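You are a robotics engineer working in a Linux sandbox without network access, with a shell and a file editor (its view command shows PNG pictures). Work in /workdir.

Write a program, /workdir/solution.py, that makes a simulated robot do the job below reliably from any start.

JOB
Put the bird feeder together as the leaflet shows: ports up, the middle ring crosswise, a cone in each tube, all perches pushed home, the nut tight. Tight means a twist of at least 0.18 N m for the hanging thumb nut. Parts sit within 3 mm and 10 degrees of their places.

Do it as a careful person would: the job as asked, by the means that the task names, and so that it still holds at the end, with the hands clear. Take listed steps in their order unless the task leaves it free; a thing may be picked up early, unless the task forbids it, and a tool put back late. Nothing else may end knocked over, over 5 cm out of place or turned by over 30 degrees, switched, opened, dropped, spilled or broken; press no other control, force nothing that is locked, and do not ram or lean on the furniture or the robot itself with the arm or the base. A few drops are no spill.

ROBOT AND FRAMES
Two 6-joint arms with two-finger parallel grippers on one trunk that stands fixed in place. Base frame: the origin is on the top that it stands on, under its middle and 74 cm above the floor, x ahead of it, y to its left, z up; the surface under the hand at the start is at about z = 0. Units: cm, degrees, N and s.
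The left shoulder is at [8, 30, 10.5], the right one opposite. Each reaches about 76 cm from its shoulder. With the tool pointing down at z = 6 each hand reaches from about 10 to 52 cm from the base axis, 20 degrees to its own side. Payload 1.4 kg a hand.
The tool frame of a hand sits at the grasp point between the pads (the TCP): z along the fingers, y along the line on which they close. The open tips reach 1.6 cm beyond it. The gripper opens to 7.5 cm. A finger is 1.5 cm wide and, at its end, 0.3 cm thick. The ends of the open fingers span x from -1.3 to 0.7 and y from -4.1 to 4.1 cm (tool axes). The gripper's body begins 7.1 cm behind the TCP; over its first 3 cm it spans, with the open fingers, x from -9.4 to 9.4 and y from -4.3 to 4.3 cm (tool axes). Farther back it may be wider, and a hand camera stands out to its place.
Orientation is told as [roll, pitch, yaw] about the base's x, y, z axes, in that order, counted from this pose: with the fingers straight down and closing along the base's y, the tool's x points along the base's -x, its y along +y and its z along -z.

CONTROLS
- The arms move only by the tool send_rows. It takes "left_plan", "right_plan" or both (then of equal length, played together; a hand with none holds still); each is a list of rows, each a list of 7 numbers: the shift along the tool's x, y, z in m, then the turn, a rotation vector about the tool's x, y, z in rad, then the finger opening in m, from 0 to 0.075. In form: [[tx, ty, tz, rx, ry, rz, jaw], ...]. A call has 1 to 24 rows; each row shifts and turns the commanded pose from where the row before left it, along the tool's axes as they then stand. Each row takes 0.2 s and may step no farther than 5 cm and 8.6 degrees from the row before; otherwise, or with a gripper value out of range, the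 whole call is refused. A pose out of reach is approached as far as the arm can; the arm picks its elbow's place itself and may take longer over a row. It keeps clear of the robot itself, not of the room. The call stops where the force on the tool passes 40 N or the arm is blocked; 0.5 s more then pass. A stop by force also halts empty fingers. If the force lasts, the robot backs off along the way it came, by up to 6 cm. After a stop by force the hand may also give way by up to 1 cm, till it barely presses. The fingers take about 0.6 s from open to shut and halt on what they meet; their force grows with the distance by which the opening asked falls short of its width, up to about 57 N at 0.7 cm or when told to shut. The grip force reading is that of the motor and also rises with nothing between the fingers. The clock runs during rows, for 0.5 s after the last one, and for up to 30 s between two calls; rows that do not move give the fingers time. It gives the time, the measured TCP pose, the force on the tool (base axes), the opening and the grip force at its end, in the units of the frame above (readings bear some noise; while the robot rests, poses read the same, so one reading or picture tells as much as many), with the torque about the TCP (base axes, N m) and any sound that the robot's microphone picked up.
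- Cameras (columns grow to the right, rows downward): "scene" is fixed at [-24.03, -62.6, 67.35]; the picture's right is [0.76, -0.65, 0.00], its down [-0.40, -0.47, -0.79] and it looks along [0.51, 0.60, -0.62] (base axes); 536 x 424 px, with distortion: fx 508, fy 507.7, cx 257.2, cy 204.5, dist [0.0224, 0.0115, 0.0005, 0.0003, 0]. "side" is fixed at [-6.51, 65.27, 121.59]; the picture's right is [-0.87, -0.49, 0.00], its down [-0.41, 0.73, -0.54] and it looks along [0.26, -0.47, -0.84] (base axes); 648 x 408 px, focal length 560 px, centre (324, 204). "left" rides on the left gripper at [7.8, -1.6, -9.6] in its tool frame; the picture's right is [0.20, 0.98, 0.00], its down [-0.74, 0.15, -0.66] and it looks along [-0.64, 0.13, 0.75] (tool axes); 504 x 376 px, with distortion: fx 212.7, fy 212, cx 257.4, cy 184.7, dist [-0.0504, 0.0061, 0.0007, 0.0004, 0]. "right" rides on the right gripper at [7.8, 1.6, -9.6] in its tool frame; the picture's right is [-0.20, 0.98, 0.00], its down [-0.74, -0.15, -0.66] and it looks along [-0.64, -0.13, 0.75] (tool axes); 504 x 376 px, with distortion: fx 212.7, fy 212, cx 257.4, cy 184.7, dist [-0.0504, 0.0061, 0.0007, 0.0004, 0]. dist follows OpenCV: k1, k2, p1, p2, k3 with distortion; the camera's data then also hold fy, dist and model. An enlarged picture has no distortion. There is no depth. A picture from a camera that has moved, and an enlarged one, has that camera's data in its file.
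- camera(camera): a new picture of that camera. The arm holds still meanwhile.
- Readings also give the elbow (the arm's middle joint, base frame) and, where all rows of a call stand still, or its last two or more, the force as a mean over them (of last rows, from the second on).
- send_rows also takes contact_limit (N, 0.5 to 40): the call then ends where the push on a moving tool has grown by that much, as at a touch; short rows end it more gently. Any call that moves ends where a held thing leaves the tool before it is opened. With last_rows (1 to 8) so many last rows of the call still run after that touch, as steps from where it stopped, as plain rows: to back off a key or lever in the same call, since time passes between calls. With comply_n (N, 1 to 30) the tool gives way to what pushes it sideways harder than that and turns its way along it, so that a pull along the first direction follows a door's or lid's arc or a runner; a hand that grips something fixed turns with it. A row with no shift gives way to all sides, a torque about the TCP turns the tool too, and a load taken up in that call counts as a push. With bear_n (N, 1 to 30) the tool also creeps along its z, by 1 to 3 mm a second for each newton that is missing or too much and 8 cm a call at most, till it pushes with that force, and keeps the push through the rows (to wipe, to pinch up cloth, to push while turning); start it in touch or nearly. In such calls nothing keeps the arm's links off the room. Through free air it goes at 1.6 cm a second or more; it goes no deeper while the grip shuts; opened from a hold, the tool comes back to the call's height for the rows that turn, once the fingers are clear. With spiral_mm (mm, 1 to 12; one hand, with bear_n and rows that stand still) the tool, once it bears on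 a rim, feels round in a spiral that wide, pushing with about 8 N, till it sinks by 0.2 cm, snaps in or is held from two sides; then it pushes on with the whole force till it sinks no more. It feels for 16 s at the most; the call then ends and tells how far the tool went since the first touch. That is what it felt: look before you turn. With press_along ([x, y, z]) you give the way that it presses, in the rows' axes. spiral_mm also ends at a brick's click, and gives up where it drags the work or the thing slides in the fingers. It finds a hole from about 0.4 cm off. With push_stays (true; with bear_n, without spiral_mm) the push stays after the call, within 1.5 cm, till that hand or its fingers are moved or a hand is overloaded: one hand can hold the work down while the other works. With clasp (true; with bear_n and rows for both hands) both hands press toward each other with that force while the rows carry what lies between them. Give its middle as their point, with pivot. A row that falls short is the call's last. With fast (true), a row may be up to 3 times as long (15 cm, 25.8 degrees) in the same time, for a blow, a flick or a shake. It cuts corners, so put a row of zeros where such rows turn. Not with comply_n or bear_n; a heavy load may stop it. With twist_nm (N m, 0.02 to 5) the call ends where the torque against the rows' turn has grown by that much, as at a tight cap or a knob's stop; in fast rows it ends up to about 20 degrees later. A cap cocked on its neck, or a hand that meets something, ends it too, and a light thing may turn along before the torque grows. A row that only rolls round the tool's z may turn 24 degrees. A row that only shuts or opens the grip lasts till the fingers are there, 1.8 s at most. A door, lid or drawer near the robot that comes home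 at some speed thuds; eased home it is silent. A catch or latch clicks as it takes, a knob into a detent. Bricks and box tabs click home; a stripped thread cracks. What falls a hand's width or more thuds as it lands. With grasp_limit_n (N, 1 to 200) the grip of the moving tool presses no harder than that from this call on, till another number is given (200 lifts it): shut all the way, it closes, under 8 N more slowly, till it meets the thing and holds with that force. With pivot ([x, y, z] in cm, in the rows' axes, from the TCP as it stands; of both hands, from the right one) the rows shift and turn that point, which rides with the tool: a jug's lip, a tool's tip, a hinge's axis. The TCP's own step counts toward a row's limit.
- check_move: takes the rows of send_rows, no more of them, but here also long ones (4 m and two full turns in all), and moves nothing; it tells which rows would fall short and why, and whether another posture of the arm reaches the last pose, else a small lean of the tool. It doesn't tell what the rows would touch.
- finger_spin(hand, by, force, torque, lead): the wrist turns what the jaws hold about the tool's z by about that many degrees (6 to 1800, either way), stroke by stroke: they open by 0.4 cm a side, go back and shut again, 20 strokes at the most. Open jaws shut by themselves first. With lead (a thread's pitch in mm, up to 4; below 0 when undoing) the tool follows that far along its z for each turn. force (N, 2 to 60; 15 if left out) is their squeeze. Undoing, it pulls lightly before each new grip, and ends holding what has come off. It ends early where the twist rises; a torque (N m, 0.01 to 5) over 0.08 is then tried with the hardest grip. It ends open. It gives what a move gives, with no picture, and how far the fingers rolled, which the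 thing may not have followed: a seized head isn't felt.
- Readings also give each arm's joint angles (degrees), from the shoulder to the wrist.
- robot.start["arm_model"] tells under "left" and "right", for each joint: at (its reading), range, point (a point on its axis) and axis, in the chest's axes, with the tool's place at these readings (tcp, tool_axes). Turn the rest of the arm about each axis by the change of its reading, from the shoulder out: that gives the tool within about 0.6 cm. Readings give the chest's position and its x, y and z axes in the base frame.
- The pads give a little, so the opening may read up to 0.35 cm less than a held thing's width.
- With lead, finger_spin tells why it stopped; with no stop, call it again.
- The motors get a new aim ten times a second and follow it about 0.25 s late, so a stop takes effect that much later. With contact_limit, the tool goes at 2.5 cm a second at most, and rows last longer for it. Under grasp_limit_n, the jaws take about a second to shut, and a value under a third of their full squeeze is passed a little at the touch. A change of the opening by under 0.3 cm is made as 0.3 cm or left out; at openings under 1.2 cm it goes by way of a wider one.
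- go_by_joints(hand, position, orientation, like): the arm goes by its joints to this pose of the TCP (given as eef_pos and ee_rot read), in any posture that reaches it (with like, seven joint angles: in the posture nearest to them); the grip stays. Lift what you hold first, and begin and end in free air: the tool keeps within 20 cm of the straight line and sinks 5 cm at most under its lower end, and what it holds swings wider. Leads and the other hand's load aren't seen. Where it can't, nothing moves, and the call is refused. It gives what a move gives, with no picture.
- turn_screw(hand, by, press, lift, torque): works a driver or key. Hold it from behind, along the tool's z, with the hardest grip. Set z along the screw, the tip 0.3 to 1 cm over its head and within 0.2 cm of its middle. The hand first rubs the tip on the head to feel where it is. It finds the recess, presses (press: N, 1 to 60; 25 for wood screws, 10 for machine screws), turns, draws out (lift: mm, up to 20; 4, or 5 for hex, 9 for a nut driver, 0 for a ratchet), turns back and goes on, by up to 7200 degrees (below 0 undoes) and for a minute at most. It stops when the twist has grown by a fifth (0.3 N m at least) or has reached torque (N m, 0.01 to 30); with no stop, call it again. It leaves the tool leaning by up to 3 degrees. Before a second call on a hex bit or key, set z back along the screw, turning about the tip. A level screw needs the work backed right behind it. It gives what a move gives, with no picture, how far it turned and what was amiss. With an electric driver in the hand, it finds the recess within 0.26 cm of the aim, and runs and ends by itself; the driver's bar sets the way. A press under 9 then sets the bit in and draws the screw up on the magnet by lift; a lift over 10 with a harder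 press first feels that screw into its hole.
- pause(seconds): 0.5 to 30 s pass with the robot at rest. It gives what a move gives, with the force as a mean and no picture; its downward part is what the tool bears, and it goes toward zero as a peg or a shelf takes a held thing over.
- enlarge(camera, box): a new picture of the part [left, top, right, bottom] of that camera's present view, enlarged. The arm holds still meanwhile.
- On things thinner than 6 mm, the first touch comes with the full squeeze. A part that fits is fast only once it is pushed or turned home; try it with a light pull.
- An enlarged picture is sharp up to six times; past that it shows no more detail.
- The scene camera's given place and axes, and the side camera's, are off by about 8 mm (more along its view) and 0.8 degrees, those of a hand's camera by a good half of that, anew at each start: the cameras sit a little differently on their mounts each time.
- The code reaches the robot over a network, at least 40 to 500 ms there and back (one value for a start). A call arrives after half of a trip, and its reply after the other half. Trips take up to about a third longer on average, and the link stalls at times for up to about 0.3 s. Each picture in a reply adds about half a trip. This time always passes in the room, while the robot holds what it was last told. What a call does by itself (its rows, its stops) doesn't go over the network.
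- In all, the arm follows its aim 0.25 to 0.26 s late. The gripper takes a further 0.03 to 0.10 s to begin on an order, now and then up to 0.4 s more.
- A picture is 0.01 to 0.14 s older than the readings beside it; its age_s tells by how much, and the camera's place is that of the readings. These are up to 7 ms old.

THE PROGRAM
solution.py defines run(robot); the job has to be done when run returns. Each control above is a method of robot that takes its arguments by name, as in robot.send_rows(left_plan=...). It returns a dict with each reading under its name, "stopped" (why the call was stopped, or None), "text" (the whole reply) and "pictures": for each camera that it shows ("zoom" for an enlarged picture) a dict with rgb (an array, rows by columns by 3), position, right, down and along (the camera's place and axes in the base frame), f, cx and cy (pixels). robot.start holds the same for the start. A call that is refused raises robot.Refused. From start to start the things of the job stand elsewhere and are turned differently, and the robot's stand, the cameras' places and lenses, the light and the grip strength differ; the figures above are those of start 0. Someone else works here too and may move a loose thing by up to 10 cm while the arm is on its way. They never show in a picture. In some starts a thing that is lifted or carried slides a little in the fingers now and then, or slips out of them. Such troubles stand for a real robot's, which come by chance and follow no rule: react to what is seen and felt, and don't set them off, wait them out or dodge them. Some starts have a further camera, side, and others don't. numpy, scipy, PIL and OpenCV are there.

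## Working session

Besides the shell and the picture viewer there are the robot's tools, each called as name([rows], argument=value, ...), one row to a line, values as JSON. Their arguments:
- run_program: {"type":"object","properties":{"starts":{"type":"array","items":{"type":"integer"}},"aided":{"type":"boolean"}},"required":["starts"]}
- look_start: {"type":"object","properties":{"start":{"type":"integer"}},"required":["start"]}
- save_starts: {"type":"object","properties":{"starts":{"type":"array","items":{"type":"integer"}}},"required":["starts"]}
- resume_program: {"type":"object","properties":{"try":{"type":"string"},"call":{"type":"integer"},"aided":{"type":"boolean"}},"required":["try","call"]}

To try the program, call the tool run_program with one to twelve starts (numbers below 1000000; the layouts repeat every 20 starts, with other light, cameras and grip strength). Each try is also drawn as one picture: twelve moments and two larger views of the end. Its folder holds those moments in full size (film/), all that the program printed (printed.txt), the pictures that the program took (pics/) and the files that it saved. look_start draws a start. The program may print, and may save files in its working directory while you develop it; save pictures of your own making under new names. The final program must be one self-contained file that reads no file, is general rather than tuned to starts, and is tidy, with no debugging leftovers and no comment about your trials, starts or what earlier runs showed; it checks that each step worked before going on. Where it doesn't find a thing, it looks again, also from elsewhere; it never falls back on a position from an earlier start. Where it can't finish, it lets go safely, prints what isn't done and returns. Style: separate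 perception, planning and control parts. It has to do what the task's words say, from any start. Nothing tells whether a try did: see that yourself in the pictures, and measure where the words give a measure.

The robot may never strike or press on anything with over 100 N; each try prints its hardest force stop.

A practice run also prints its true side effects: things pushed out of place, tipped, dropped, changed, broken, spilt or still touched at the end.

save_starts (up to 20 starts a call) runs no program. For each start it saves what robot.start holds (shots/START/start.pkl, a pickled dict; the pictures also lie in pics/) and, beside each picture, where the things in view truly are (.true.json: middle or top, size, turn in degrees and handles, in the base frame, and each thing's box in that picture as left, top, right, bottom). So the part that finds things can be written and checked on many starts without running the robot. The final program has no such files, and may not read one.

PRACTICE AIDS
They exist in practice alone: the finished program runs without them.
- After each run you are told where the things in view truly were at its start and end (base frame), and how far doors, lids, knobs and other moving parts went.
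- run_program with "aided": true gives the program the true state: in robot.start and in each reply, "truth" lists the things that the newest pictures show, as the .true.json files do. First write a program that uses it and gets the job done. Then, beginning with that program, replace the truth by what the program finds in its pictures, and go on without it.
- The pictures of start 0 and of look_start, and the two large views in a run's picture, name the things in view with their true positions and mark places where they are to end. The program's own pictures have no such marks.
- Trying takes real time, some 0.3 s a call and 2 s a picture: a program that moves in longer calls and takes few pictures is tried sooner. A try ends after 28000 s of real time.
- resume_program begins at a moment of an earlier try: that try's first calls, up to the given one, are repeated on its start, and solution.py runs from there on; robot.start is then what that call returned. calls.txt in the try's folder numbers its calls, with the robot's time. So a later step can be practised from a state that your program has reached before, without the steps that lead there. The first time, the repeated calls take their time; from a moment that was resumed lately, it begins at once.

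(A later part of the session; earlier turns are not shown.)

```bash
cd /workdir; ls; wc -l src/*.py; ls dev
```

```text
__pycache__
dev
pics
runs
shots
solution.py
src
start0
    17 src/00_head.py
   165 src/10_geometry.py
    82 src/15_shapes.py
   203 src/17_parts.py
   214 src/20_camera.py
   138 src/30_fit.py
   242 src/40_find.py
   139 src/50_space.py
   252 src/55_plan.py
   218 src/60_arm.py
   254 src/70_work.py
   222 src/80_job.py
  2146 total
build.sh
cal0.py
devlog.py
e1.py
e10.py
e11.py
e12.py
e2.py
e3.py
e4.py
e5.py
e6.py
e7.py
e8.py
e9.py
ed.py
fitk.py
fits.py
kin.py
lib0.py
m.png
m2.png
m_base.py
m_finger.py
m_rest.py
m_ring.py
main.py
measure.py
montage.py
moved.py
o1.txt
o2.txt
offline.py
old.py
pics.py
reach.py
res.sh
scene_a.png
scene_b.png
sfm.py
show_truth.py
src_v1
state.py
t1.py
t10.py
t11.py
t12.py
t13.py
t14.py
t15.py
t16.py
t17.py
t18.py
t19.py
t2.py
t20.py
t21.py
t22.py
t23.py
t24.py
t25.py
t26.py
t27.py
t3.py
t4.py
t5.py
t6.py
t7.py
t8.py
t9.py
```

```bash
cd /workdir; cat src/00_head.py src/10_geometry.py src/15_shapes.py src/17_parts.py
```

```text
"""Assembles the bird feeder with two arms. Lengths are in cm, poses are 4 x 4 matrices."""
import copy
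import itertools
from contextlib import contextmanager, suppress
from dataclasses import dataclass, field, replace
from functools import cached_property

import cv2
import numpy as np
from scipy.spatial import ConvexHull, cKDTree
from scipy.spatial.distance import cdist
from scipy.spatial.transform import Rotation


class Trouble(Exception):
    """A step didn't work out."""


# ======================================================================================
# Geometry and kinematics
# ======================================================================================

X, Y, Z = np.eye(3)
FINGERS_DOWN = np.diag([-1.0, 1.0, -1.0, 1.0])
JOINTS = [0, 1, 3, 4, 5, 6]         # the six real joints among the seven readings
UPRIGHT_ARM = np.radians([0, 0, 90, 90, 90, 0])
HAND_WEIGHT_AT = (-4, 0, -14)
SAG_PER_CM = np.array([0, 0.01, 0.017, 0.03, 0.075, 0])
norm = np.linalg.norm


def unit(v):
    return v / np.maximum(norm(v, axis=-1, keepdims=True), 1e-12)


def rotation(vector):
    return cv2.Rodrigues(np.asarray(vector, float))[0]


def rotation_vector(matrix):
    return Rotation.from_matrix(matrix).as_rotvec()


def make_pose(matrix=np.eye(3), position=(0, 0, 0)):
    pose = np.eye(4)
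    pose[:3, :3], pose[:3, 3] = matrix, position
    return pose


def shift(vector):
    return make_pose(position=vector)


def turn(axis, degrees):
    return make_pose(rotation(np.radians(degrees) * axis))


def inverse(pose):
    return make_pose(pose[:3, :3].T, -pose[:3, :3].T @ pose[:3, 3])


def transform(pose, points):
    return np.asarray(points) @ pose[:3, :3].T + pose[:3, 3]


def nudged(pose, step):
    """The pose shifted by step[:3] and turned about its own origin by step[3:] (outer axes)."""
    return make_pose(rotation(step[3:]) @ pose[:3, :3], pose[:3, 3] + step[:3])


def difference(goal, pose):
    """The step that nudges pose to goal."""
    return np.r_[goal[:3, 3] - pose[:3, 3], rotation_vector(goal[:3, :3] @ pose[:3, :3].T)]


def orthonormal(columns):
    u, _, v = np.linalg.svd(np.transpose(columns))
    return u @ v


def heading(vector):
    return np.degrees(np.arctan2(vector[1], vector[0]))


def direction(degrees):
    return turn(Z, degrees)[:3, 0]


def wrapped(degrees, period=360):
    return (degrees + period / 2) % period - period / 2


def angle_between(a, b):
    return np.degrees(np.arccos(np.clip(unit(a) @ unit(b), -1, 1)))


def hand_pose(position, azimuth, tilt):
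    """A tool that closes level and leans from straight down toward the azimuth."""
    return shift(position) @ turn(Z, azimuth) @ turn(Y, -tilt) @ FINGERS_DOWN


class Chain:
    """Kinematics of one arm, kept for its upper arm upright and its fingers straight down."""

    def __init__(self, model, chest):
        self.zero = np.radians(model["at"])[JOINTS]
        self.low, self.high = np.radians(model["range"])[JOINTS].T
        self.points = np.array(model["point"])[JOINTS] + chest
        self.axes = unit(np.array(model["axis"])[JOINTS])
        self.tool = make_pose(orthonormal(model["tool_axes"]), np.array(model["tcp"]) + chest)
        self.tool, self.points, self.axes = self.links(UPRIGHT_ARM)
        self.zero = UPRIGHT_ARM

    def move(self, change):
        """Stands the whole arm elsewhere."""
        self.points, self.tool = transform(change, self.points), change @ self.tool
        self.axes = self.axes @ change[:3, :3].T

    def links(self, q):
        """The tool's pose, a point on each joint's axis, and those axes."""
        matrix, origin = np.eye(3), np.zeros(3)
        points, axes = np.empty((2, 6, 3))
        for i, angle in enumerate(q - self.zero):
            points[i], axes[i] = matrix @ self.points[i] + origin, matrix @ self.axes[i]
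            matrix = matrix @ rotation(self.axes[i] * angle)
            origin = points[i] - matrix @ self.points[i]
        return make_pose(matrix, origin) @ self.tool, points, axes

    def forward(self, q):
        return self.links(q)[0]

    def jacobian(self, q, rider=np.eye(4)):
        """The pose of a frame that rides on the tool, and how each joint nudges it."""
        pose, points, axes = self.links(q)
        pose = pose @ rider
        return pose, np.vstack([np.cross(axes, pose[:3, 3] - points).T, axes.T])

    def sag(self, q):
        """How far the hand's weight bends each joint beyond its motor."""
        levers = -self.jacobian(q, shift(HAND_WEIGHT_AT))[1][2]
        return np.radians(SAG_PER_CM * levers)

    def solve(self, goal, seed):
        """Joint angles near the seed that give the pose, limits aside; None if there are none."""
        q, scale = np.array(seed, float), np.array([0.05, 0.05, 0.05, 1, 1, 1])
        for _ in range(25):
            pose, jacobian = self.jacobian(q)
            error, jacobian = difference(goal, pose) * scale, jacobian * scale[:, None]
            if norm(error) < 2e-5:
                return q
            step = np.linalg.solve(jacobian.T @ jacobian + 1e-4 * np.eye(6), jacobian.T @ error)
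            q += step * min(1, 0.6 / np.abs(step).max())
        return None

    def margin(self, q):
        """Degrees left to the nearest joint limit."""
        return np.degrees(min((q - self.low).min(), (self.high - q).min()))

    def ease(self, q):
        """The same, where a tightly folded elbow counts as a limit too."""
        return min(self.margin(q), np.degrees(q[2]) - 22)

    def reach(self, goal, margin=2):
        """Elbow-up joint angles for the pose, or None if it is out of reach."""
        foot, shoulder, elbow, wrist, cross, _ = self.points
        drop = wrist[2] - cross[2]
        centre = transform(goal @ inverse(self.tool), wrist - drop * Z) - foot
        swing = turn(Z, heading(centre))[:3, :3]
        bend = swing.T @ goal[:3, :3] @ self.tool[:3, :3].T
        pitch = np.arctan2(bend[0, 2], bend[2, 2])
        roll, spin = np.arcsin(np.clip(-bend[1, 2], -1, 1)), np.arctan2(bend[1, 0], bend[1, 1])
        span = centre @ swing + drop * rotation(pitch * Y)[:, 2] + foot - shoulder
        span, upper, fore = (complex(v[2], v[0]) for v in (span, elbow - shoulder, wrist - elbow))
        cosine = (abs(span) ** 2 + abs(upper) ** 2 - abs(fore) ** 2) / (2 * abs(span * upper))
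        if abs(cosine) > 0.99:
            return None
        lean = np.angle(span / upper) - np.arccos(cosine)
        slope = np.angle((span - upper * np.exp(1j * lean)) / fore)
        angles = [np.radians(heading(centre)), lean, slope - lean, pitch - slope, roll, spin]
        q = self.zero + np.sum(self.axes * [Z, Y, Y, Y, X, Z], 1) * angles
        return self.solve(goal, q) if self.margin(q) >= margin else None


# ======================================================================================
# Shapes
# ======================================================================================

def loft(loops):
    """Triangles that join loops of points: anticlockwise ones, from the bottom up, face outward."""
    lower, upper = np.array(loops[:-1], float), np.array(loops[1:], float)
    a, b, c, d = lower, np.roll(lower, -1, 1), np.roll(upper, -1, 1), upper
    return np.concatenate([np.stack([a, b, c], 2), np.stack([a, c, d], 2)]).reshape(-1, 3, 3)


def lathe(profile, sides=32):
    """A line of (radius, height), with the material on its left, swept round the z axis."""
    circle = np.exp(2j * np.pi * np.arange(sides) / sides) * (1 + 2 / sides ** 2)
    return loft([[(r * point.real, r * point.imag, z) for point in circle] for r, z in profile])


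def blocks(levels):
    """Joins rectangles, each given as (least x, most x, least y, most y, height)."""
    return loft([[(x0, y0, z), (x1, y0, z), (x1, y1, z), (x0, y1, z)]
                 for x0, x1, y0, y1, z in levels])


def square_bar(profile):
    return blocks([(-half, half, -half, half, z) for half, z in profile])


class Shape:
    """A surface of triangles, with the points at which a camera may see edges on it."""

    def __init__(self, *pieces, spacing=0.25):
        faces = np.concatenate(pieces)
        normals = np.cross(faces[:, 1] - faces[:, 0], faces[:, 2] - faces[:, 0])
        areas = norm(normals, axis=1) / 2
        self.faces, self.normals = faces[areas > 1e-9], unit(normals[areas > 1e-9])
        self.areas = areas[areas > 1e-9]
        sides = {}
        for face, normal in zip(self.faces.round(6).tolist(), self.normals):
            for a, b in itertools.combinations(map(tuple, face), 2):
                sides.setdefault((b, a) if (b, a) in sides else (a, b), []).append(normal)
        marks = []
        for ends, beside in sides.items():
            a, b = np.array(ends)
            first, second = beside[0], beside[-1] if len(beside) > 1 else np.zeros(3)
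            if first @ second < 0.9999:
                count = int(norm(b - a) / spacing) + 1
                marks += [(a + (b - a) * (k + 0.5) / count, unit(b - a), first, second)
                          for k in range(count)]
        marks = np.array(marks)
        self.marks, self.tangents, self.beside = marks[:, 0], marks[:, 1], marks[:, 2:]

    def joined(self, other, pose=np.eye(4)):
        """This shape together with another that stands in that pose."""
        whole, turned = copy.copy(self), make_pose(pose[:3, :3])
        for name, change in (("faces", pose), ("marks", pose), ("normals", turned), ("tangents", turned),
                             ("beside", turned)):
            setattr(whole, name, np.r_[getattr(self, name), transform(change, getattr(other, name))])
        whole.areas = np.r_[self.areas, other.areas]
        return whole

    def outline(self, eye):
        """Indices of the marks that are creases or contours when seen from there."""
        first, second = np.einsum("nkd,nd->kn", self.beside, eye - self.marks) > 0
        creased = np.sum(self.beside[:, 0] * self.beside[:, 1], 1) < 0.6
        return np.flatnonzero((first != second) | (creased & first))

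    def hides(self, points, eye):
        """Which of the points it hides from the eye."""
        corners = self.faces - eye
        corners = corners[np.sum(corners[:, 0] * self.normals, 1) < -1e-4]
        rays = points - eye
        rays = (rays - 0.06 * unit(rays)).T.astype(np.float32)
        shares = np.linalg.inv(corners).transpose(2, 0, 1).astype(np.float32) @ rays
        return np.any((shares.min(0) >= 0) & (shares.sum(0) > 1), axis=0)

    def sample(self, count):
        """Points spread over the surface."""
        chance = np.random.default_rng(0)
        chosen = np.searchsorted(np.cumsum(self.areas), (np.arange(count) + 0.5) / count * self.areas.sum())
        return np.einsum("nk,nkd->nd", chance.dirichlet(np.ones(3), count), self.faces[chosen])


# ======================================================================================
# The parts of the kit and the hand
# ======================================================================================

SOCKET_HEIGHT, SOCKET_MOUTH, SOCKET_DEPTH = 0.93, 4.3, 1.45
PERCH_LENGTH = 6.4
ROD_TOP, BOSS_TOP, DISH_RADIUS = 24.7, 2.0, 7.08
RECESS = 0.6                            # how deep a tube sits in a ring
TRAY_FLOOR, TRAY_RIM = 0.4, 1.0
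OPEN = 7.5


@dataclass(eq=False)
class Kind:
    """A sort of part. Its frame has z along its axis and the origin in the middle of its foot."""
    name: str
    shape: Shape
    colour: tuple                       # least and most (hue, saturation, value)
    proof: float                        # the share of its edges that has to show for it to be there
    width: float = 0.0                  # where the fingers take it
    grip: float = 0.0                   # height of the finger tips over its foot
    squeeze: float = 25                 # N
    tilts: tuple = (57.5,)              # of the hand that brings it down the rod
    bore: float = 0.0                   # height over its foot at which its hole begins
    period: int = 1                     # turned by so many degrees about its axis, it looks the same
    rests: tuple = (np.eye(4),)         # the ways in which it may lie on a level, the usual one first

    @property
    def height(self):
        return self.shape.faces[..., 2].max()

    @property
    def radius(self):
        return self.shape.faces[..., 1].max()

    @property
    def middle(self):
        return self.height / 2 * Z

    @property
    def span(self):
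        return max(self.radius, self.height / 2)

    @cached_property
    def points(self):
        return np.r_[self.shape.sample(int(2 * self.shape.areas.sum())), self.shape.marks[::12]]

    def joined(self, other, pose, **changes):
        """What it becomes with another part fitted in that pose."""
        return replace(self, shape=self.shape.joined(other.shape, pose), **changes)


def ring_shape():
    ring = Shape(lathe([(2.64, 0), (2.85, 0), (2.85, 3), (2.64, 3), (2.64, 2.4), (2.2, 2.4),
                        (2.2, 0.6), (2.64, 0.6), (2.64, 0)]),
                 square_bar([(0.44, 0.6), (0.79, 0.6), (0.79, 2.4), (0.44, 2.4), (0.44, 0.6)]))
    side = Shape(square_bar([(0.67, 2.7), (0.67, 4.27), (0, 4.27)]) - SOCKET_HEIGHT * X, spacing=0.06)
    side = side.joined(Shape(lathe([(0.42, 4.28), (0, 4.28)], 20) - SOCKET_HEIGHT * X,
                             lathe([(1, 2.92), (0, 2.92)], 20) * [0.47, 0.77, 1] - 2.27 * X))
    return ring.joined(side, turn(Y, 90)).joined(side, turn(Z, 180) @ turn(Y, 90))


def socket_pose(side, depth):
    """A perch that is so deep in a ring's socket (side 0 or 180), in the ring's frame."""
    return turn(Z, side) @ shift((SOCKET_MOUTH - depth, 0, SOCKET_HEIGHT)) @ turn(Y, 90)


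GREEN = (115, 0.26, 0.05), (179, 1, 0.62)
BASE = Kind("base", Shape(
    lathe([(0, 0), (6.5, 0), (DISH_RADIUS, 1.6), (6.77, 1.6), (6.27, 0.4), (2.84, 0.4),
           (2.84, BOSS_TOP), (2.5, BOSS_TOP), (2.5, 2.47), (0, 2.47)], 40),
    square_bar([(0.38, 2.47), (0.38, 20.93), (0.2, 21.72)]),
    lathe([(0.29, 20.93), (0.29, 24.56), (0.18, ROD_TOP), (0, ROD_TOP)], 16), spacing=0.2),
    GREEN, 0.3, period=90)
PERCH = Kind("perch", Shape(lathe([(0, 0), (0.29, 0), (0.4, 0.11), (0.4, PERCH_LENGTH - 0.11),
                                   (0.29, PERCH_LENGTH), (0, PERCH_LENGTH)], 16)),
             ((15, 0.12, 0.5), (55, 0.65, 1)), 0.5, width=0.8, squeeze=200,
             rests=tuple(shift((-PERCH_LENGTH / 2, 0, z)) @ turn(Y, 90) for z in (1.6, 0.4)))
PERCH_END = Shape(lathe([(0.4, PERCH_LENGTH - 0.4), (0.4, PERCH_LENGTH - 0.11), (0.29, PERCH_LENGTH),
                         (0, PERCH_LENGTH)], 16), spacing=0.04)
RING = Kind("ring", ring_shape(), GREEN, 0.33, width=5.7, grip=1.95, bore=RECESS, period=180)
HALF_RING = RING.joined(PERCH, socket_pose(180, SOCKET_DEPTH), period=360)
FULL_RING = HALF_RING.joined(PERCH, socket_pose(0, SOCKET_DEPTH), period=180)
RINGS = (RING, HALF_RING, FULL_RING)    # with no perch, with one, with both
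CONE = Kind("cone", Shape(lathe([(0.61, 0), (1.5, 0), (1.5, 0.22), (0.94, 1.1), (0.94, 2.6),
                                 (0.61, 2.6), (0.61, 0)])),
            ((42, 0.5, 0.45), (66, 1, 1)), 0.45, width=1.9, grip=1.85, squeeze=20)
TUBE = Kind("tube", Shape(lathe([(2.22, 0), (2.49, 0), (2.49, 3.8), (2.22, 3.8), (2.22, 0)])),
            ((0, 0, 0), (360, 1, 1)), 0.25, width=5.0, grip=2.5, squeeze=15, tilts=(60,))
ROOF = Kind("roof", Shape(lathe([(0.6, 1.9), (6.26, 0), (6.26, 0.12), (1.2, 1.92), (1.2, 3.5),
                                 (0.6, 3.5), (0.6, 1.9)], 40), spacing=0.4),
            ((3, 0.38, 0.2), (27, 1, 1)), 0.45, width=2.4, grip=2.2, squeeze=30, tilts=(40, 47, 54), bore=1.9)
WASHER = Kind("washer", Shape(lathe([(0.35, 0), (1.1, 0), (1.1, 0.8), (0.35, 0.8), (0.35, 0)]), spacing=0.12),
              ((0, 0, 0), (360, 0.4, 0.33)), 0.4, width=2.2, grip=0.15, squeeze=15, tilts=(38, 45))
NUT = Kind("nut", Shape(lathe([(0.33, 0), (0.62, 0), (0.62, 0.4), (1.31, 0.4), (1.31, 1.6),
                               (0.33, 1.6), (0.33, 0)]), spacing=0.15),
           ((33, 0.45, 0.15), (85, 1, 1)), 0.3, width=2.7, grip=0.55, tilts=(38, 45))

# All loose parts, the plainest to see first.
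KIT = [ROOF] + 3 * [RING] + 3 * [CONE] + 6 * [PERCH] + [NUT, WASHER] + 3 * [TUBE]

# The leaflet: what goes on the rod, the height of its foot there, and how it is turned.
LEAFLET = [step for tier in range(3) for step in ((FULL_RING, 2.0 + 5.6 * tier, 90 * tier),
                                                  (CONE, 4.4 + 5.6 * tier, 0),
                                                  (TUBE, 4.4 + 5.6 * tier, 0))]
LEAFLET += [(ROOF, 18.1, 0), (WASHER, 21.6, 0), (NUT, 22.4, 0)]


@dataclass(eq=False)
class Part:
    kind: Kind
    pose: np.ndarray                    # in the room, or in the hand that carries it
    carrier: object = None

    @property
    def place(self):
        return self.pose if self.carrier is None else self.carrier.place @ self.pose

    @place.setter
    def place(self, place):
        self.pose = place if self.carrier is None else inverse(self.carrier.place) @ place

    @property
    def middle(self):
        return transform(self.place, self.kind.middle)

    @property
    def points(self):
        return transform(self.place, self.kind.points)

    def surroundings(self, margin):
        """Points that lie about so far round its body."""
        points = self.kind.points - self.kind.middle
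        points = points[norm(points[:, :2], axis=1) < self.kind.radius + 2]
        return transform(self.place, self.kind.middle + points + margin * unit(points))


class Scene:
    """What is known of the room."""

    def __init__(self, arms, base):
        self.arms, self.base = arms, base
        self.parts = [base]
        self.trays = []                 # the corners of each, anticlockwise
        self.fixtures = np.zeros((0, 3))    # points on whatever else stands about

    def held_by(self, arm):
        return next((part for part in self.parts if part.carrier is arm), None)

    def inside_trays(self, points):
        """How far each point is inside a tray's outline."""
        depth = np.full(len(points), -99.0)
        for corners in self.trays:
            inward = unit(np.roll(corners, -1, 0) - corners)[:, ::-1] * [-1, 1]
            depth = np.maximum(depth, (points[:, :2] @ inward.T - np.sum(corners * inward, 1)).min(1))
        return depth

    def level(self, points):
        return TRAY_FLOOR * (self.inside_trays(points) > 0)

    def rested(self, kind, pose):
        """The nearest pose in which such a part lies still."""
        middle = transform(pose, kind.middle)
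        spot, options = middle * (1, 1, 0) + self.level(middle[None]) * Z, []
        for rest in kind.rests:
            along = 0 if abs(rest[2, 2]) > 0.99 else 2
            options.append(shift(spot) @ turn(Z, heading(pose[:3, along]) - heading(rest[:3, along])) @ rest)
        return min(options, key=lambda option: norm(option[:3, 2:] - pose[:3, 2:]))

    def tray_points(self):
        """Points on the trays' rims and on the forks in which the perches lie."""
        rims = [np.linspace((*a, TRAY_RIM - 0.1), (*b, TRAY_RIM - 0.1), 60)
                for corners in self.trays for a, b in zip(corners, np.roll(corners, 1, 0))]
        forks = list(itertools.product((-2.6, -2.2, 2.2, 2.6), (-0.65, 0.65), (-0.9, -0.1)))
        return np.concatenate([np.zeros((0, 3))] + rims + [
            transform(shift(part.middle) @ turn(Z, heading(part.place[:3, 2])), forks)
            for part in self.parts if part.kind is PERCH and part.middle[2] > 1.5])

    def vacant(self, point, room):
        """Whether the point is that far from all known parts."""
        for part in self.parts:
            x, y, z = transform(inverse(part.place), point) - part.kind.middle
            outside = max(np.hypot(x, y) - part.kind.radius, abs(z) - part.kind.height / 2)
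            if min(outside, norm(part.points - point, axis=1).min() - 0.5) < room:
                return False
        return True


FINGER = blocks([(-9.5, 0.6, 0.53, 2.39, -6.15), (-9.5, 0.6, 0.45, 2.39, -5.0),
                 (-5.25, 0.6, 0.33, 1.66, -3.15), (-3.15, 0.58, 0.18, 0.8, -1.0),
                 (-0.68, 0.56, 0.0, 0.34, 1.58)])
FINGERS = {1: Shape(FINGER, spacing=0.15), -1: Shape(FINGER[:, ::-1] * [1, -1, 1], spacing=0.15)}
FINGER_TIPS = 1.3 * Z
PALM = Shape(blocks([(-4.4, -4.4, 0, 0, -20), (-7.3, -1.5, -2.9, 2.9, -20), (-9.4, 0.7, -4.3, 4.3, -9),
                     (-9.4, 0.7, -4.3, 4.3, -6.2), (-4.4, -4.4, 0, 0, -6.2)]))


def hand_shapes(tool, opening):
    """The (shape, pose) that make up a hand."""
    return [(finger, tool @ shift(side * opening / 2 * Y)) for side, finger in FINGERS.items()] + [
        (PALM, tool)]
```

```bash
cd /workdir; cat src/20_camera.py src/30_fit.py
```

```text
# ======================================================================================
# Perception: pictures and the calibration of the arms
# ======================================================================================

def doubt(shifts, degrees):
    """How far a pose may be off, along and about three axes."""
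    return np.r_[np.ones(3) * shifts, np.radians(np.ones(3) * degrees)]


CAMERA_DOUBT = doubt(0.7, 0.4)
VIEW_DOUBT = doubt(0.07, 0.15)
SURE = doubt(0.003, 0.01)


class View:
    """A picture with its lens and the pose of its camera (x right, y down, z ahead)."""

    def __init__(self, picture):
        self.rgb = np.ascontiguousarray(picture["rgb"], np.uint8)
        self.size = np.array(self.rgb.shape[1::-1])
        self.focal = np.array([picture["f"], picture.get("fy", picture["f"])], float)
        self.centre = np.array([picture["cx"], picture["cy"]], float) - 0.5
        self.lens = np.array(picture.get("dist", np.zeros(5)), float)
        axes = orthonormal([picture["right"], picture["down"], picture["along"]])
        self.pose = make_pose(axes, picture["position"])
        self.hand = self.q = None       # the arm that carries the camera, and its joint readings
        self.blinds = []                # (shape, pose) of the fingers when it was taken
        self._ridges = {}

    @property
    def eye(self):
        return self.pose[:3, 3]

    def move(self, change):
        self.pose = change @ self.pose
        self.blinds = [(shape, change @ pose) for shape, pose in self.blinds[:3]] + self.blinds[3:]

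    def project(self, points):
        local = (np.asarray(points) - self.eye) @ self.pose[:3, :3]
        depth = np.maximum(local[..., 2], 1e-3)
        x, y = np.clip(local[..., 0] / depth, -3, 3), np.clip(local[..., 1] / depth, -3, 3)
        k1, k2, p1, p2, k3 = self.lens
        r2 = x * x + y * y
        radial = 1 + r2 * (k1 + r2 * (k2 + r2 * k3))
        bent = [x * radial + 2 * p1 * x * y + p2 * (r2 + 2 * x * x),
                y * radial + 2 * p2 * x * y + p1 * (r2 + 2 * y * y)]
        return np.stack(bent, -1) * self.focal + self.centre

    def local_rays(self, pixels):
        bent = (np.reshape(pixels, (-1, 1, 2)) - self.centre) / self.focal
        flat = cv2.undistortPointsIter(bent, np.eye(3), self.lens, None, None, (3, 30, 1e-9))
        return unit(np.c_[flat[:, 0], np.ones(len(flat))])

    def on_level(self, pixels, height):
        """Where the pixels' rays meet the level plane at that height."""
        rays = self.local_rays(pixels) @ self.pose[:3, :3].T
        return self.eye + rays * ((height - self.eye[2]) / np.minimum(rays[:, 2:], -1e-3))

    def shows(self, pixels, border=0):
        return np.all((pixels >= border) & (pixels <= self.size - 1 - border), axis=-1)

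    def frame(self, points):
        """The part of the picture, of its own proportions, that holds the points."""
        pixels = np.clip(self.project(points), 0, self.size)
        half = self.size / 2 * np.clip(((np.ptp(pixels, axis=0) + 30) / self.size).max(), 1 / 6, 1)
        middle = np.clip((pixels.min(0) + pixels.max(0)) / 2, half, self.size - half)
        return [int(round(edge)) for edge in (*(middle - half), *(middle + half))]

    @cached_property
    def hsv(self):
        return cv2.cvtColor(cv2.GaussianBlur(np.float32(self.rgb / 255), (0, 0), 1), cv2.COLOR_RGB2HSV)

    @cached_property
    def free(self):
        """1 for each pixel that the camera's own fingers leave free, else 0."""
        free = np.ones(self.rgb.shape[:2], np.float32)
        for shape, pose in self.blinds[:2]:
            for corners in self.project(transform(pose, shape.faces)):
                cv2.fillConvexPoly(free, np.int32(corners), 0)
        return cv2.erode(free, np.ones((5, 5)))

    @cached_property
    def edges(self):
        """Each pixel's colour gradient, as its size times (cos, sin) of twice its direction."""
        smooth = cv2.GaussianBlur(np.float32(self.rgb + 8.0) ** 0.7, (0, 0), 1.0)
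        smooth = smooth @ np.float32([[0.6, 0.6, 0.6], [1.4, -1.4, 0], [0.8, 0.8, -1.6]]).T
        right, down = cv2.Scharr(smooth, -1, 1, 0), cv2.Scharr(smooth, -1, 0, 1)
        doubled = np.dstack([np.sum(right ** 2 - down ** 2, 2), 2 * np.sum(right * down, 2)])
        return doubled / np.sqrt(norm(doubled, axis=2, keepdims=True) + 1e-6)

    @cached_property
    def grain(self):
        """The strength of edges that are mere noise."""
        return max(2.5 * np.percentile(norm(self.edges[::3, ::3], axis=2), 20), 5)

    def ridges(self, width):
        """The crests of the edges, of strength 1 at most, fading off over so many pixels."""
        width = max(1, round(width))
        if width not in self._ridges:
            size = norm(self.edges, axis=2)
            angle = np.arctan2(self.edges[..., 1], self.edges[..., 0]) / 2
            slopes = [np.int16(size * along) for along in (np.cos(angle), np.sin(angle))]
            crest = cv2.Canny(*slopes, 1.5 * self.grain, 2.5 * self.grain, L2gradient=True) > 0
            crest[0, 0] = True
            gap, nearest = cv2.distanceTransformWithLabels(np.uint8(~crest), cv2.DIST_L2, 3,
                                                           labelType=cv2.DIST_LABEL_PIXEL)
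            crests = self.edges[crest] / (size[crest, None] + 0.5 * self.grain)
            fading = np.exp(-0.25 * (gap[..., None] / width) ** 2)
            self._ridges[width] = np.float32(crests[nearest - 1] * fading)
        return self._ridges[width]


def find_features(view):
    """Rays (camera axes) and descriptors of the picture's features."""
    grey = cv2.cvtColor(view.rgb, cv2.COLOR_RGB2GRAY)
    points, descriptors = cv2.SIFT_create(1200, contrastThreshold=0.02).detectAndCompute(grey, None)
    if len(points) < 2:
        return np.zeros((0, 3)), np.zeros((0, 128))
    rays = view.local_rays(np.array([point.pt for point in points]) - 0.25)
    return rays, np.sqrt(descriptors / descriptors.sum(1, keepdims=True))


def match_features(first, second):
    """Pairs of rays that see the same spot of the room from two places."""
    if min(len(first[0]), len(second[0])) < 20:
        return None
    likeness = first[1] @ second[1].T
    best = likeness.argmax(1)
    gaps = np.sqrt(np.maximum(2 - 2 * np.partition(likeness, -2, axis=1)[:, -2:], 0))
    sure = (gaps[:, 1] < 0.8 * gaps[:, 0]) & (likeness.argmax(0)[best] == np.arange(len(best)))
    sure &= norm(first[0] - second[0][best], axis=1) > 0.015       # not riding with the camera
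    a, b = first[0][sure], second[0][best[sure]]
    if len(a) < 14:
        return None
    _, fits = cv2.findEssentialMat(a[:, :2] / a[:, 2:], b[:, :2] / b[:, 2:], np.eye(3),
                                   cv2.RANSAC, 0.999, 0.006, 300)
    if fits is None or fits.sum() < 12:
        return None
    return a[fits[:, 0] > 0], b[fits[:, 0] > 0]


def epipolar_system(pose_a, pose_b, rays_a, rays_b, scale):
    """Normal equations in two cameras' steps that bring matched rays to meet, and their misses."""
    a, b = rays_a @ pose_a[:3, :3].T, rays_b @ pose_b[:3, :3].T
    baseline = pose_b[:3, 3] - pose_a[:3, 3]
    across_a, across_b = np.cross(baseline, a), np.cross(baseline, b)
    size = np.sqrt(np.sum(across_a ** 2 + across_b ** 2, 1, keepdims=True))
    miss = np.sum(across_a * b, 1, keepdims=True) / size
    by_shift = np.cross(a, b) - miss / size * (np.cross(a, across_a) + np.cross(b, across_b))
    weight = 1 / np.hypot(2 * scale, 2 * miss)
    rows = np.c_[-by_shift, np.cross(across_b, a), by_shift, np.cross(b, across_a)] * weight / size
    return rows.T @ rows, rows.T @ (miss * weight)[:, 0], miss[:, 0]


def match_views(views):
    """(first view, second view, matched rays) for all pairs of views that overlap."""
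    features = [find_features(view) for view in views]
    pairs = [(i, j, match_features(features[i], features[j]))
             for i, j in itertools.combinations(range(len(views)), 2)]
    return [(i, j, rays) for i, j, rays in pairs if rays is not None]


def calibrate_arms(arms, views, pairs):
    """Finds what the readings of each arm are off by, such that all the hands' views agree.

    Returns, for each arm, the joints' offsets, the camera's pose on the tool and the shift of the
    arm's foot; None if the pictures don't tell.
    """
    if len(pairs) < len(views):
        return None
    arm_doubt = np.r_[np.radians([2, 1, 1, 4, 4, 4]), CAMERA_DOUBT, [1.5, 1.5, 0.4]]
    play = np.radians([0.1, 0.05, 0.05, 0.05, 0.1, 0.1])
    stiffness = np.r_[np.tile(arm_doubt, len(arms)), np.tile(play, len(views))] ** -2
    values = np.zeros(len(stiffness))
    by_arm, by_view = values[:15 * len(arms)].reshape(-1, 15), values[15 * len(arms):].reshape(-1, 6)
    for scale in np.r_[np.geomspace(0.05, 0.0015, 12), [0.0015] * 12]:
        poses, chain_rule = [], np.zeros((len(views), 6, len(values)))
        for i, view in enumerate(views):
            k = [arm.name for arm in arms].index(view.hand)
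            chain, mount = arms[k].motors, nudged(arms[k].camera, by_arm[k, 6:12])
            q = view.q + by_arm[k, :6] + chain.sag(view.q) + by_view[i]
            pose, by_joint = chain.jacobian(q, mount)
            poses.append(shift(by_arm[k, 12:]) @ pose)
            by_mount = np.kron(np.eye(2), pose[:3, :3] @ mount[:3, :3].T)
            chain_rule[i, :, 15 * k:15 * k + 15] = np.c_[by_joint, by_mount, np.eye(6, 3)]
            chain_rule[i, :, 15 * len(arms) + 6 * i:][:, :6] = by_joint
        curvature, slope, misses = np.zeros((6 * len(views),) * 2), np.zeros(6 * len(views)), []
        for i, j, rays in pairs:
            block, pull, miss = epipolar_system(poses[i], poses[j], *rays, scale)
            places = np.r_[6 * i:6 * i + 6, 6 * j:6 * j + 6]
            curvature[np.ix_(places, places)] += block
            slope[places] += pull
            misses.append(miss)
        chain_rule = chain_rule.reshape(-1, len(values))
        values -= np.linalg.solve(chain_rule.T @ curvature @ chain_rule + np.diag(stiffness),
                                  chain_rule.T @ slope + stiffness * values)
    print("cal", len(pairs), np.degrees(np.median(np.abs(np.concatenate(misses)))).round(3), np.degrees(by_view.std(0)), *[f"\n   {np.degrees(v[:6])} {v[6:9]} {np.degrees(v[9:12])} {v[12:]}" for v in by_arm])  # DEV
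    if np.median(np.abs(np.concatenate(misses))) > 0.003:
        return None
    return [(v[:6], nudged(arm.camera, v[6:12]), v[12:]) for arm, v in zip(arms, by_arm)]


def triangulate(views, pairs):
    """The spots of the room where matched rays meet at a fair angle."""
    spots = []
    for i, j, rays in pairs:
        a, b = rays[0] @ views[i].pose[:3, :3].T, rays[1] @ views[j].pose[:3, :3].T
        baseline, normal = views[j].eye - views[i].eye, np.cross(a, b)
        depth = np.sum(np.cross(baseline, b) * normal, 1) / np.sum(normal ** 2, 1)
        good = (norm(normal, axis=1) > 0.2) & (depth > 12) & (np.abs(unit(normal) @ baseline) < 0.3)
        spots.append((views[i].eye + a * depth[:, None])[good])
    return np.concatenate(spots)


# ======================================================================================
# Perception: fitting shapes to the edges in pictures
# ======================================================================================

@dataclass(eq=False)
class Guess:
    """Where a shape is thought to be. Its doubt counts along the given axes."""
    shape: Shape
    pose: np.ndarray
    doubt: np.ndarray
    axes: np.ndarray = field(default_factory=lambda: np.eye(3))
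    support: float = 0.0                # the share of its edges that the pictures show


def unhidden(points, view, blinds):
    """Which points are in the picture with none of the (shape, pose) in front of them."""
    seen = view.shows(view.project(points), 2) & ((points - view.eye) @ view.pose[:3, 2] > 1)
    for shape, pose in blinds:
        back = inverse(pose)
        seen[seen] = ~shape.hides(transform(back, points[seen]), transform(back, view.eye))
    return seen


def visible_marks(shape, pose, view, others=(), most=400):
    marks = shape.outline(transform(inverse(pose), view.eye))
    marks = marks[view.shows(view.project(transform(pose, shape.marks[marks])))]
    marks = np.random.default_rng(0).permutation(marks)[:most]
    blinds = [*view.blinds, *others, (shape, pose)]
    return marks[unhidden(transform(pose, shape.marks[marks]), view, blinds)]


def project_marks(shape, pose, marks, view):
    """Their places, their pixels, the edges' normals there, and the pixels along these per cm."""
    points, tangents = transform(pose, shape.marks[marks]), shape.tangents[marks] @ pose[:3, :3].T
    pixels = view.project(points)
    normals = unit(view.project(points + 0.01 * tangents) - pixels)[:, ::-1] * [1, -1]
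    across = unit(np.cross(points - view.eye, tangents))
    gain = np.sum((view.project(points + 0.01 * across) - pixels) * normals, 1) / 0.01
    return points, pixels, normals, across * gain[:, None]


def read_pixels(image, pixels):
    return cv2.remap(image, pixels.astype(np.float32), None, cv2.INTER_LINEAR)


def edge_strength(edges, pixels, normals):
    """For rows of pixels, each row with one normal: how strong an edge runs across it."""
    doubled = np.c_[normals[:, 0] ** 2 - normals[:, 1] ** 2, 2 * normals[:, 0] * normals[:, 1]]
    return np.einsum("nkd,nd->nk", read_pixels(edges, pixels), doubled)


def nearest_edges(view, pixels, normals, reach):
    """How many pixels along each normal the likeliest edge lies, and how sure that is."""
    span = np.ceil(min(2.5 * reach.max(), 40)) + 1
    steps = np.arange(-span, span + 1)
    across = pixels[:, None] + steps[:, None] * normals[:, None]
    along = normals[:, None, ::-1] * [1, -1]
    line = sum(edge_strength(view.edges, across + k * along, normals) for k in (-2.5, 0, 2.5)) / 2
    before, here, after = line[:, :-2], line[:, 1:-1], line[:, 2:]
    peak = (here >= before) & (here > after) & (here > view.grain)
    offsets = steps[1:-1] + (after - before) / np.where(peak, 4 * here - 2 * before - 2 * after, 1e9)
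    sureness = np.where(peak, 1 - view.grain / np.maximum(here, view.grain), 0)
    sureness *= np.exp(-0.5 * (offsets / reach[:, None]) ** 2)
    best = np.arange(len(pixels)), sureness.argmax(1)
    return offsets[best], sureness[best]


def fit(guesses, views, reach=0.15, view_doubts=None):
    """Moves the guesses till their edges lie on those in the views, from about reach cm off."""
    bodies = [*guesses, *views]
    starts = [body.pose for body in bodies]
    axes = [np.kron(np.eye(2), guess.axes) for guess in guesses] + [np.eye(6)] * len(views)
    view_doubts = view_doubts or [VIEW_DOUBT if len(views) > 1 else SURE] * len(views)
    stiffness = np.concatenate([guess.doubt for guess in guesses] + view_doubts) ** -2
    steps = np.zeros((len(bodies), 6))
    pairs = list(itertools.product(enumerate(guesses), enumerate(views, len(guesses))))
    for lap, slack in enumerate(np.r_[np.geomspace(reach, 0.02, 9), 0.02, 0.02, 0.02]):
        if lap % 6 == 0:
            marks = [visible_marks(guess.shape, guess.pose, view,
                                   [(other.shape, other.pose) for other in guesses if other is not guess])
                     for (_, guess), (_, view) in pairs]
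        curvature, slope = np.diag(stiffness), -stiffness * steps.ravel()
        found, sought = np.zeros((2, len(guesses)))
        for ((i, guess), (j, view)), chosen in zip(pairs, marks):
            if len(chosen) < 3:
                continue
            points, pixels, normals, gains = project_marks(guess.shape, guess.pose, chosen, view)
            spread = np.hypot(slack * norm(gains, axis=1), 0.9)
            offsets, sureness = nearest_edges(view, pixels, normals, spread)
            rows = np.zeros((len(chosen), *steps.shape))
            rows[:, i] = np.c_[gains, np.cross(points - guess.pose[:3, 3], gains)] @ axes[i]
            rows[:, j] = -np.c_[gains, np.cross(points - view.eye, gains)]
            rows = rows.reshape(len(chosen), -1)
            weighted = rows.T * sureness / spread ** 2 * min(1, 60 / len(chosen))
            curvature, slope = curvature + weighted @ rows, slope + weighted @ offsets
            found[i], sought[i] = found[i] + sureness.sum(), sought[i] + len(chosen)
        steps += np.linalg.solve(curvature, slope).reshape(steps.shape)
        for body, start, frame, step in zip(bodies, starts, axes, steps):
            body.pose = nudged(start, frame @ step)
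    for guess, share in zip(guesses, found / np.maximum(sought, 20)):
        guess.support = share
    DEV.fit(guesses, views, marks)  # DEV
    for view, start in zip(views, starts[len(guesses):]):
        view.pose = start


def scan(shape, pose, views, offsets, blur, most=150):
    """How well the shape's edges meet those in the views when it is shifted by each offset."""
    total, count = np.zeros(len(offsets)), 0
    for view in views:
        marks = visible_marks(shape, pose, view, most=most)
        if len(marks) > 2:
            points, _, normals, gains = project_marks(shape, pose, marks, view)
            ridges = view.ridges(blur * np.median(norm(gains, axis=1)))
            strength = edge_strength(ridges, view.project(points[:, None] + offsets), normals)
            total, count = total + np.sum(np.maximum(strength, 0) ** 2, 0), count + len(marks)
    return total / max(count, 20)


def lattice(first, second, radius, step):
    """Offsets on a square grid along two directions."""
    ticks = np.arange(-int(radius / step), int(radius / step) + 1) * step
    return (ticks[:, None, None] * first + ticks[:, None] * second).reshape(-1, 3)


def best_match(shape, poses, views, offsets, blur, loyalty=0.0):
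    """The score and the pose that the views bear out best, of the poses shifted by the offsets.

    With loyalty, the first pose as it stands wins unless another is better by that share.
    """
    matches, lengths = [], norm(offsets, axis=1)
    for pose in poses:
        strangeness = np.maximum(np.sqrt(lengths / max(lengths.max(), 0.1)), 0.4 * bool(matches))
        scores = scan(shape, pose, views, offsets, blur) * (1 - loyalty * strangeness)
        matches.append((scores.max(), shift(offsets[scores.argmax()]) @ pose))
    return max(matches, key=lambda match: match[0])
```

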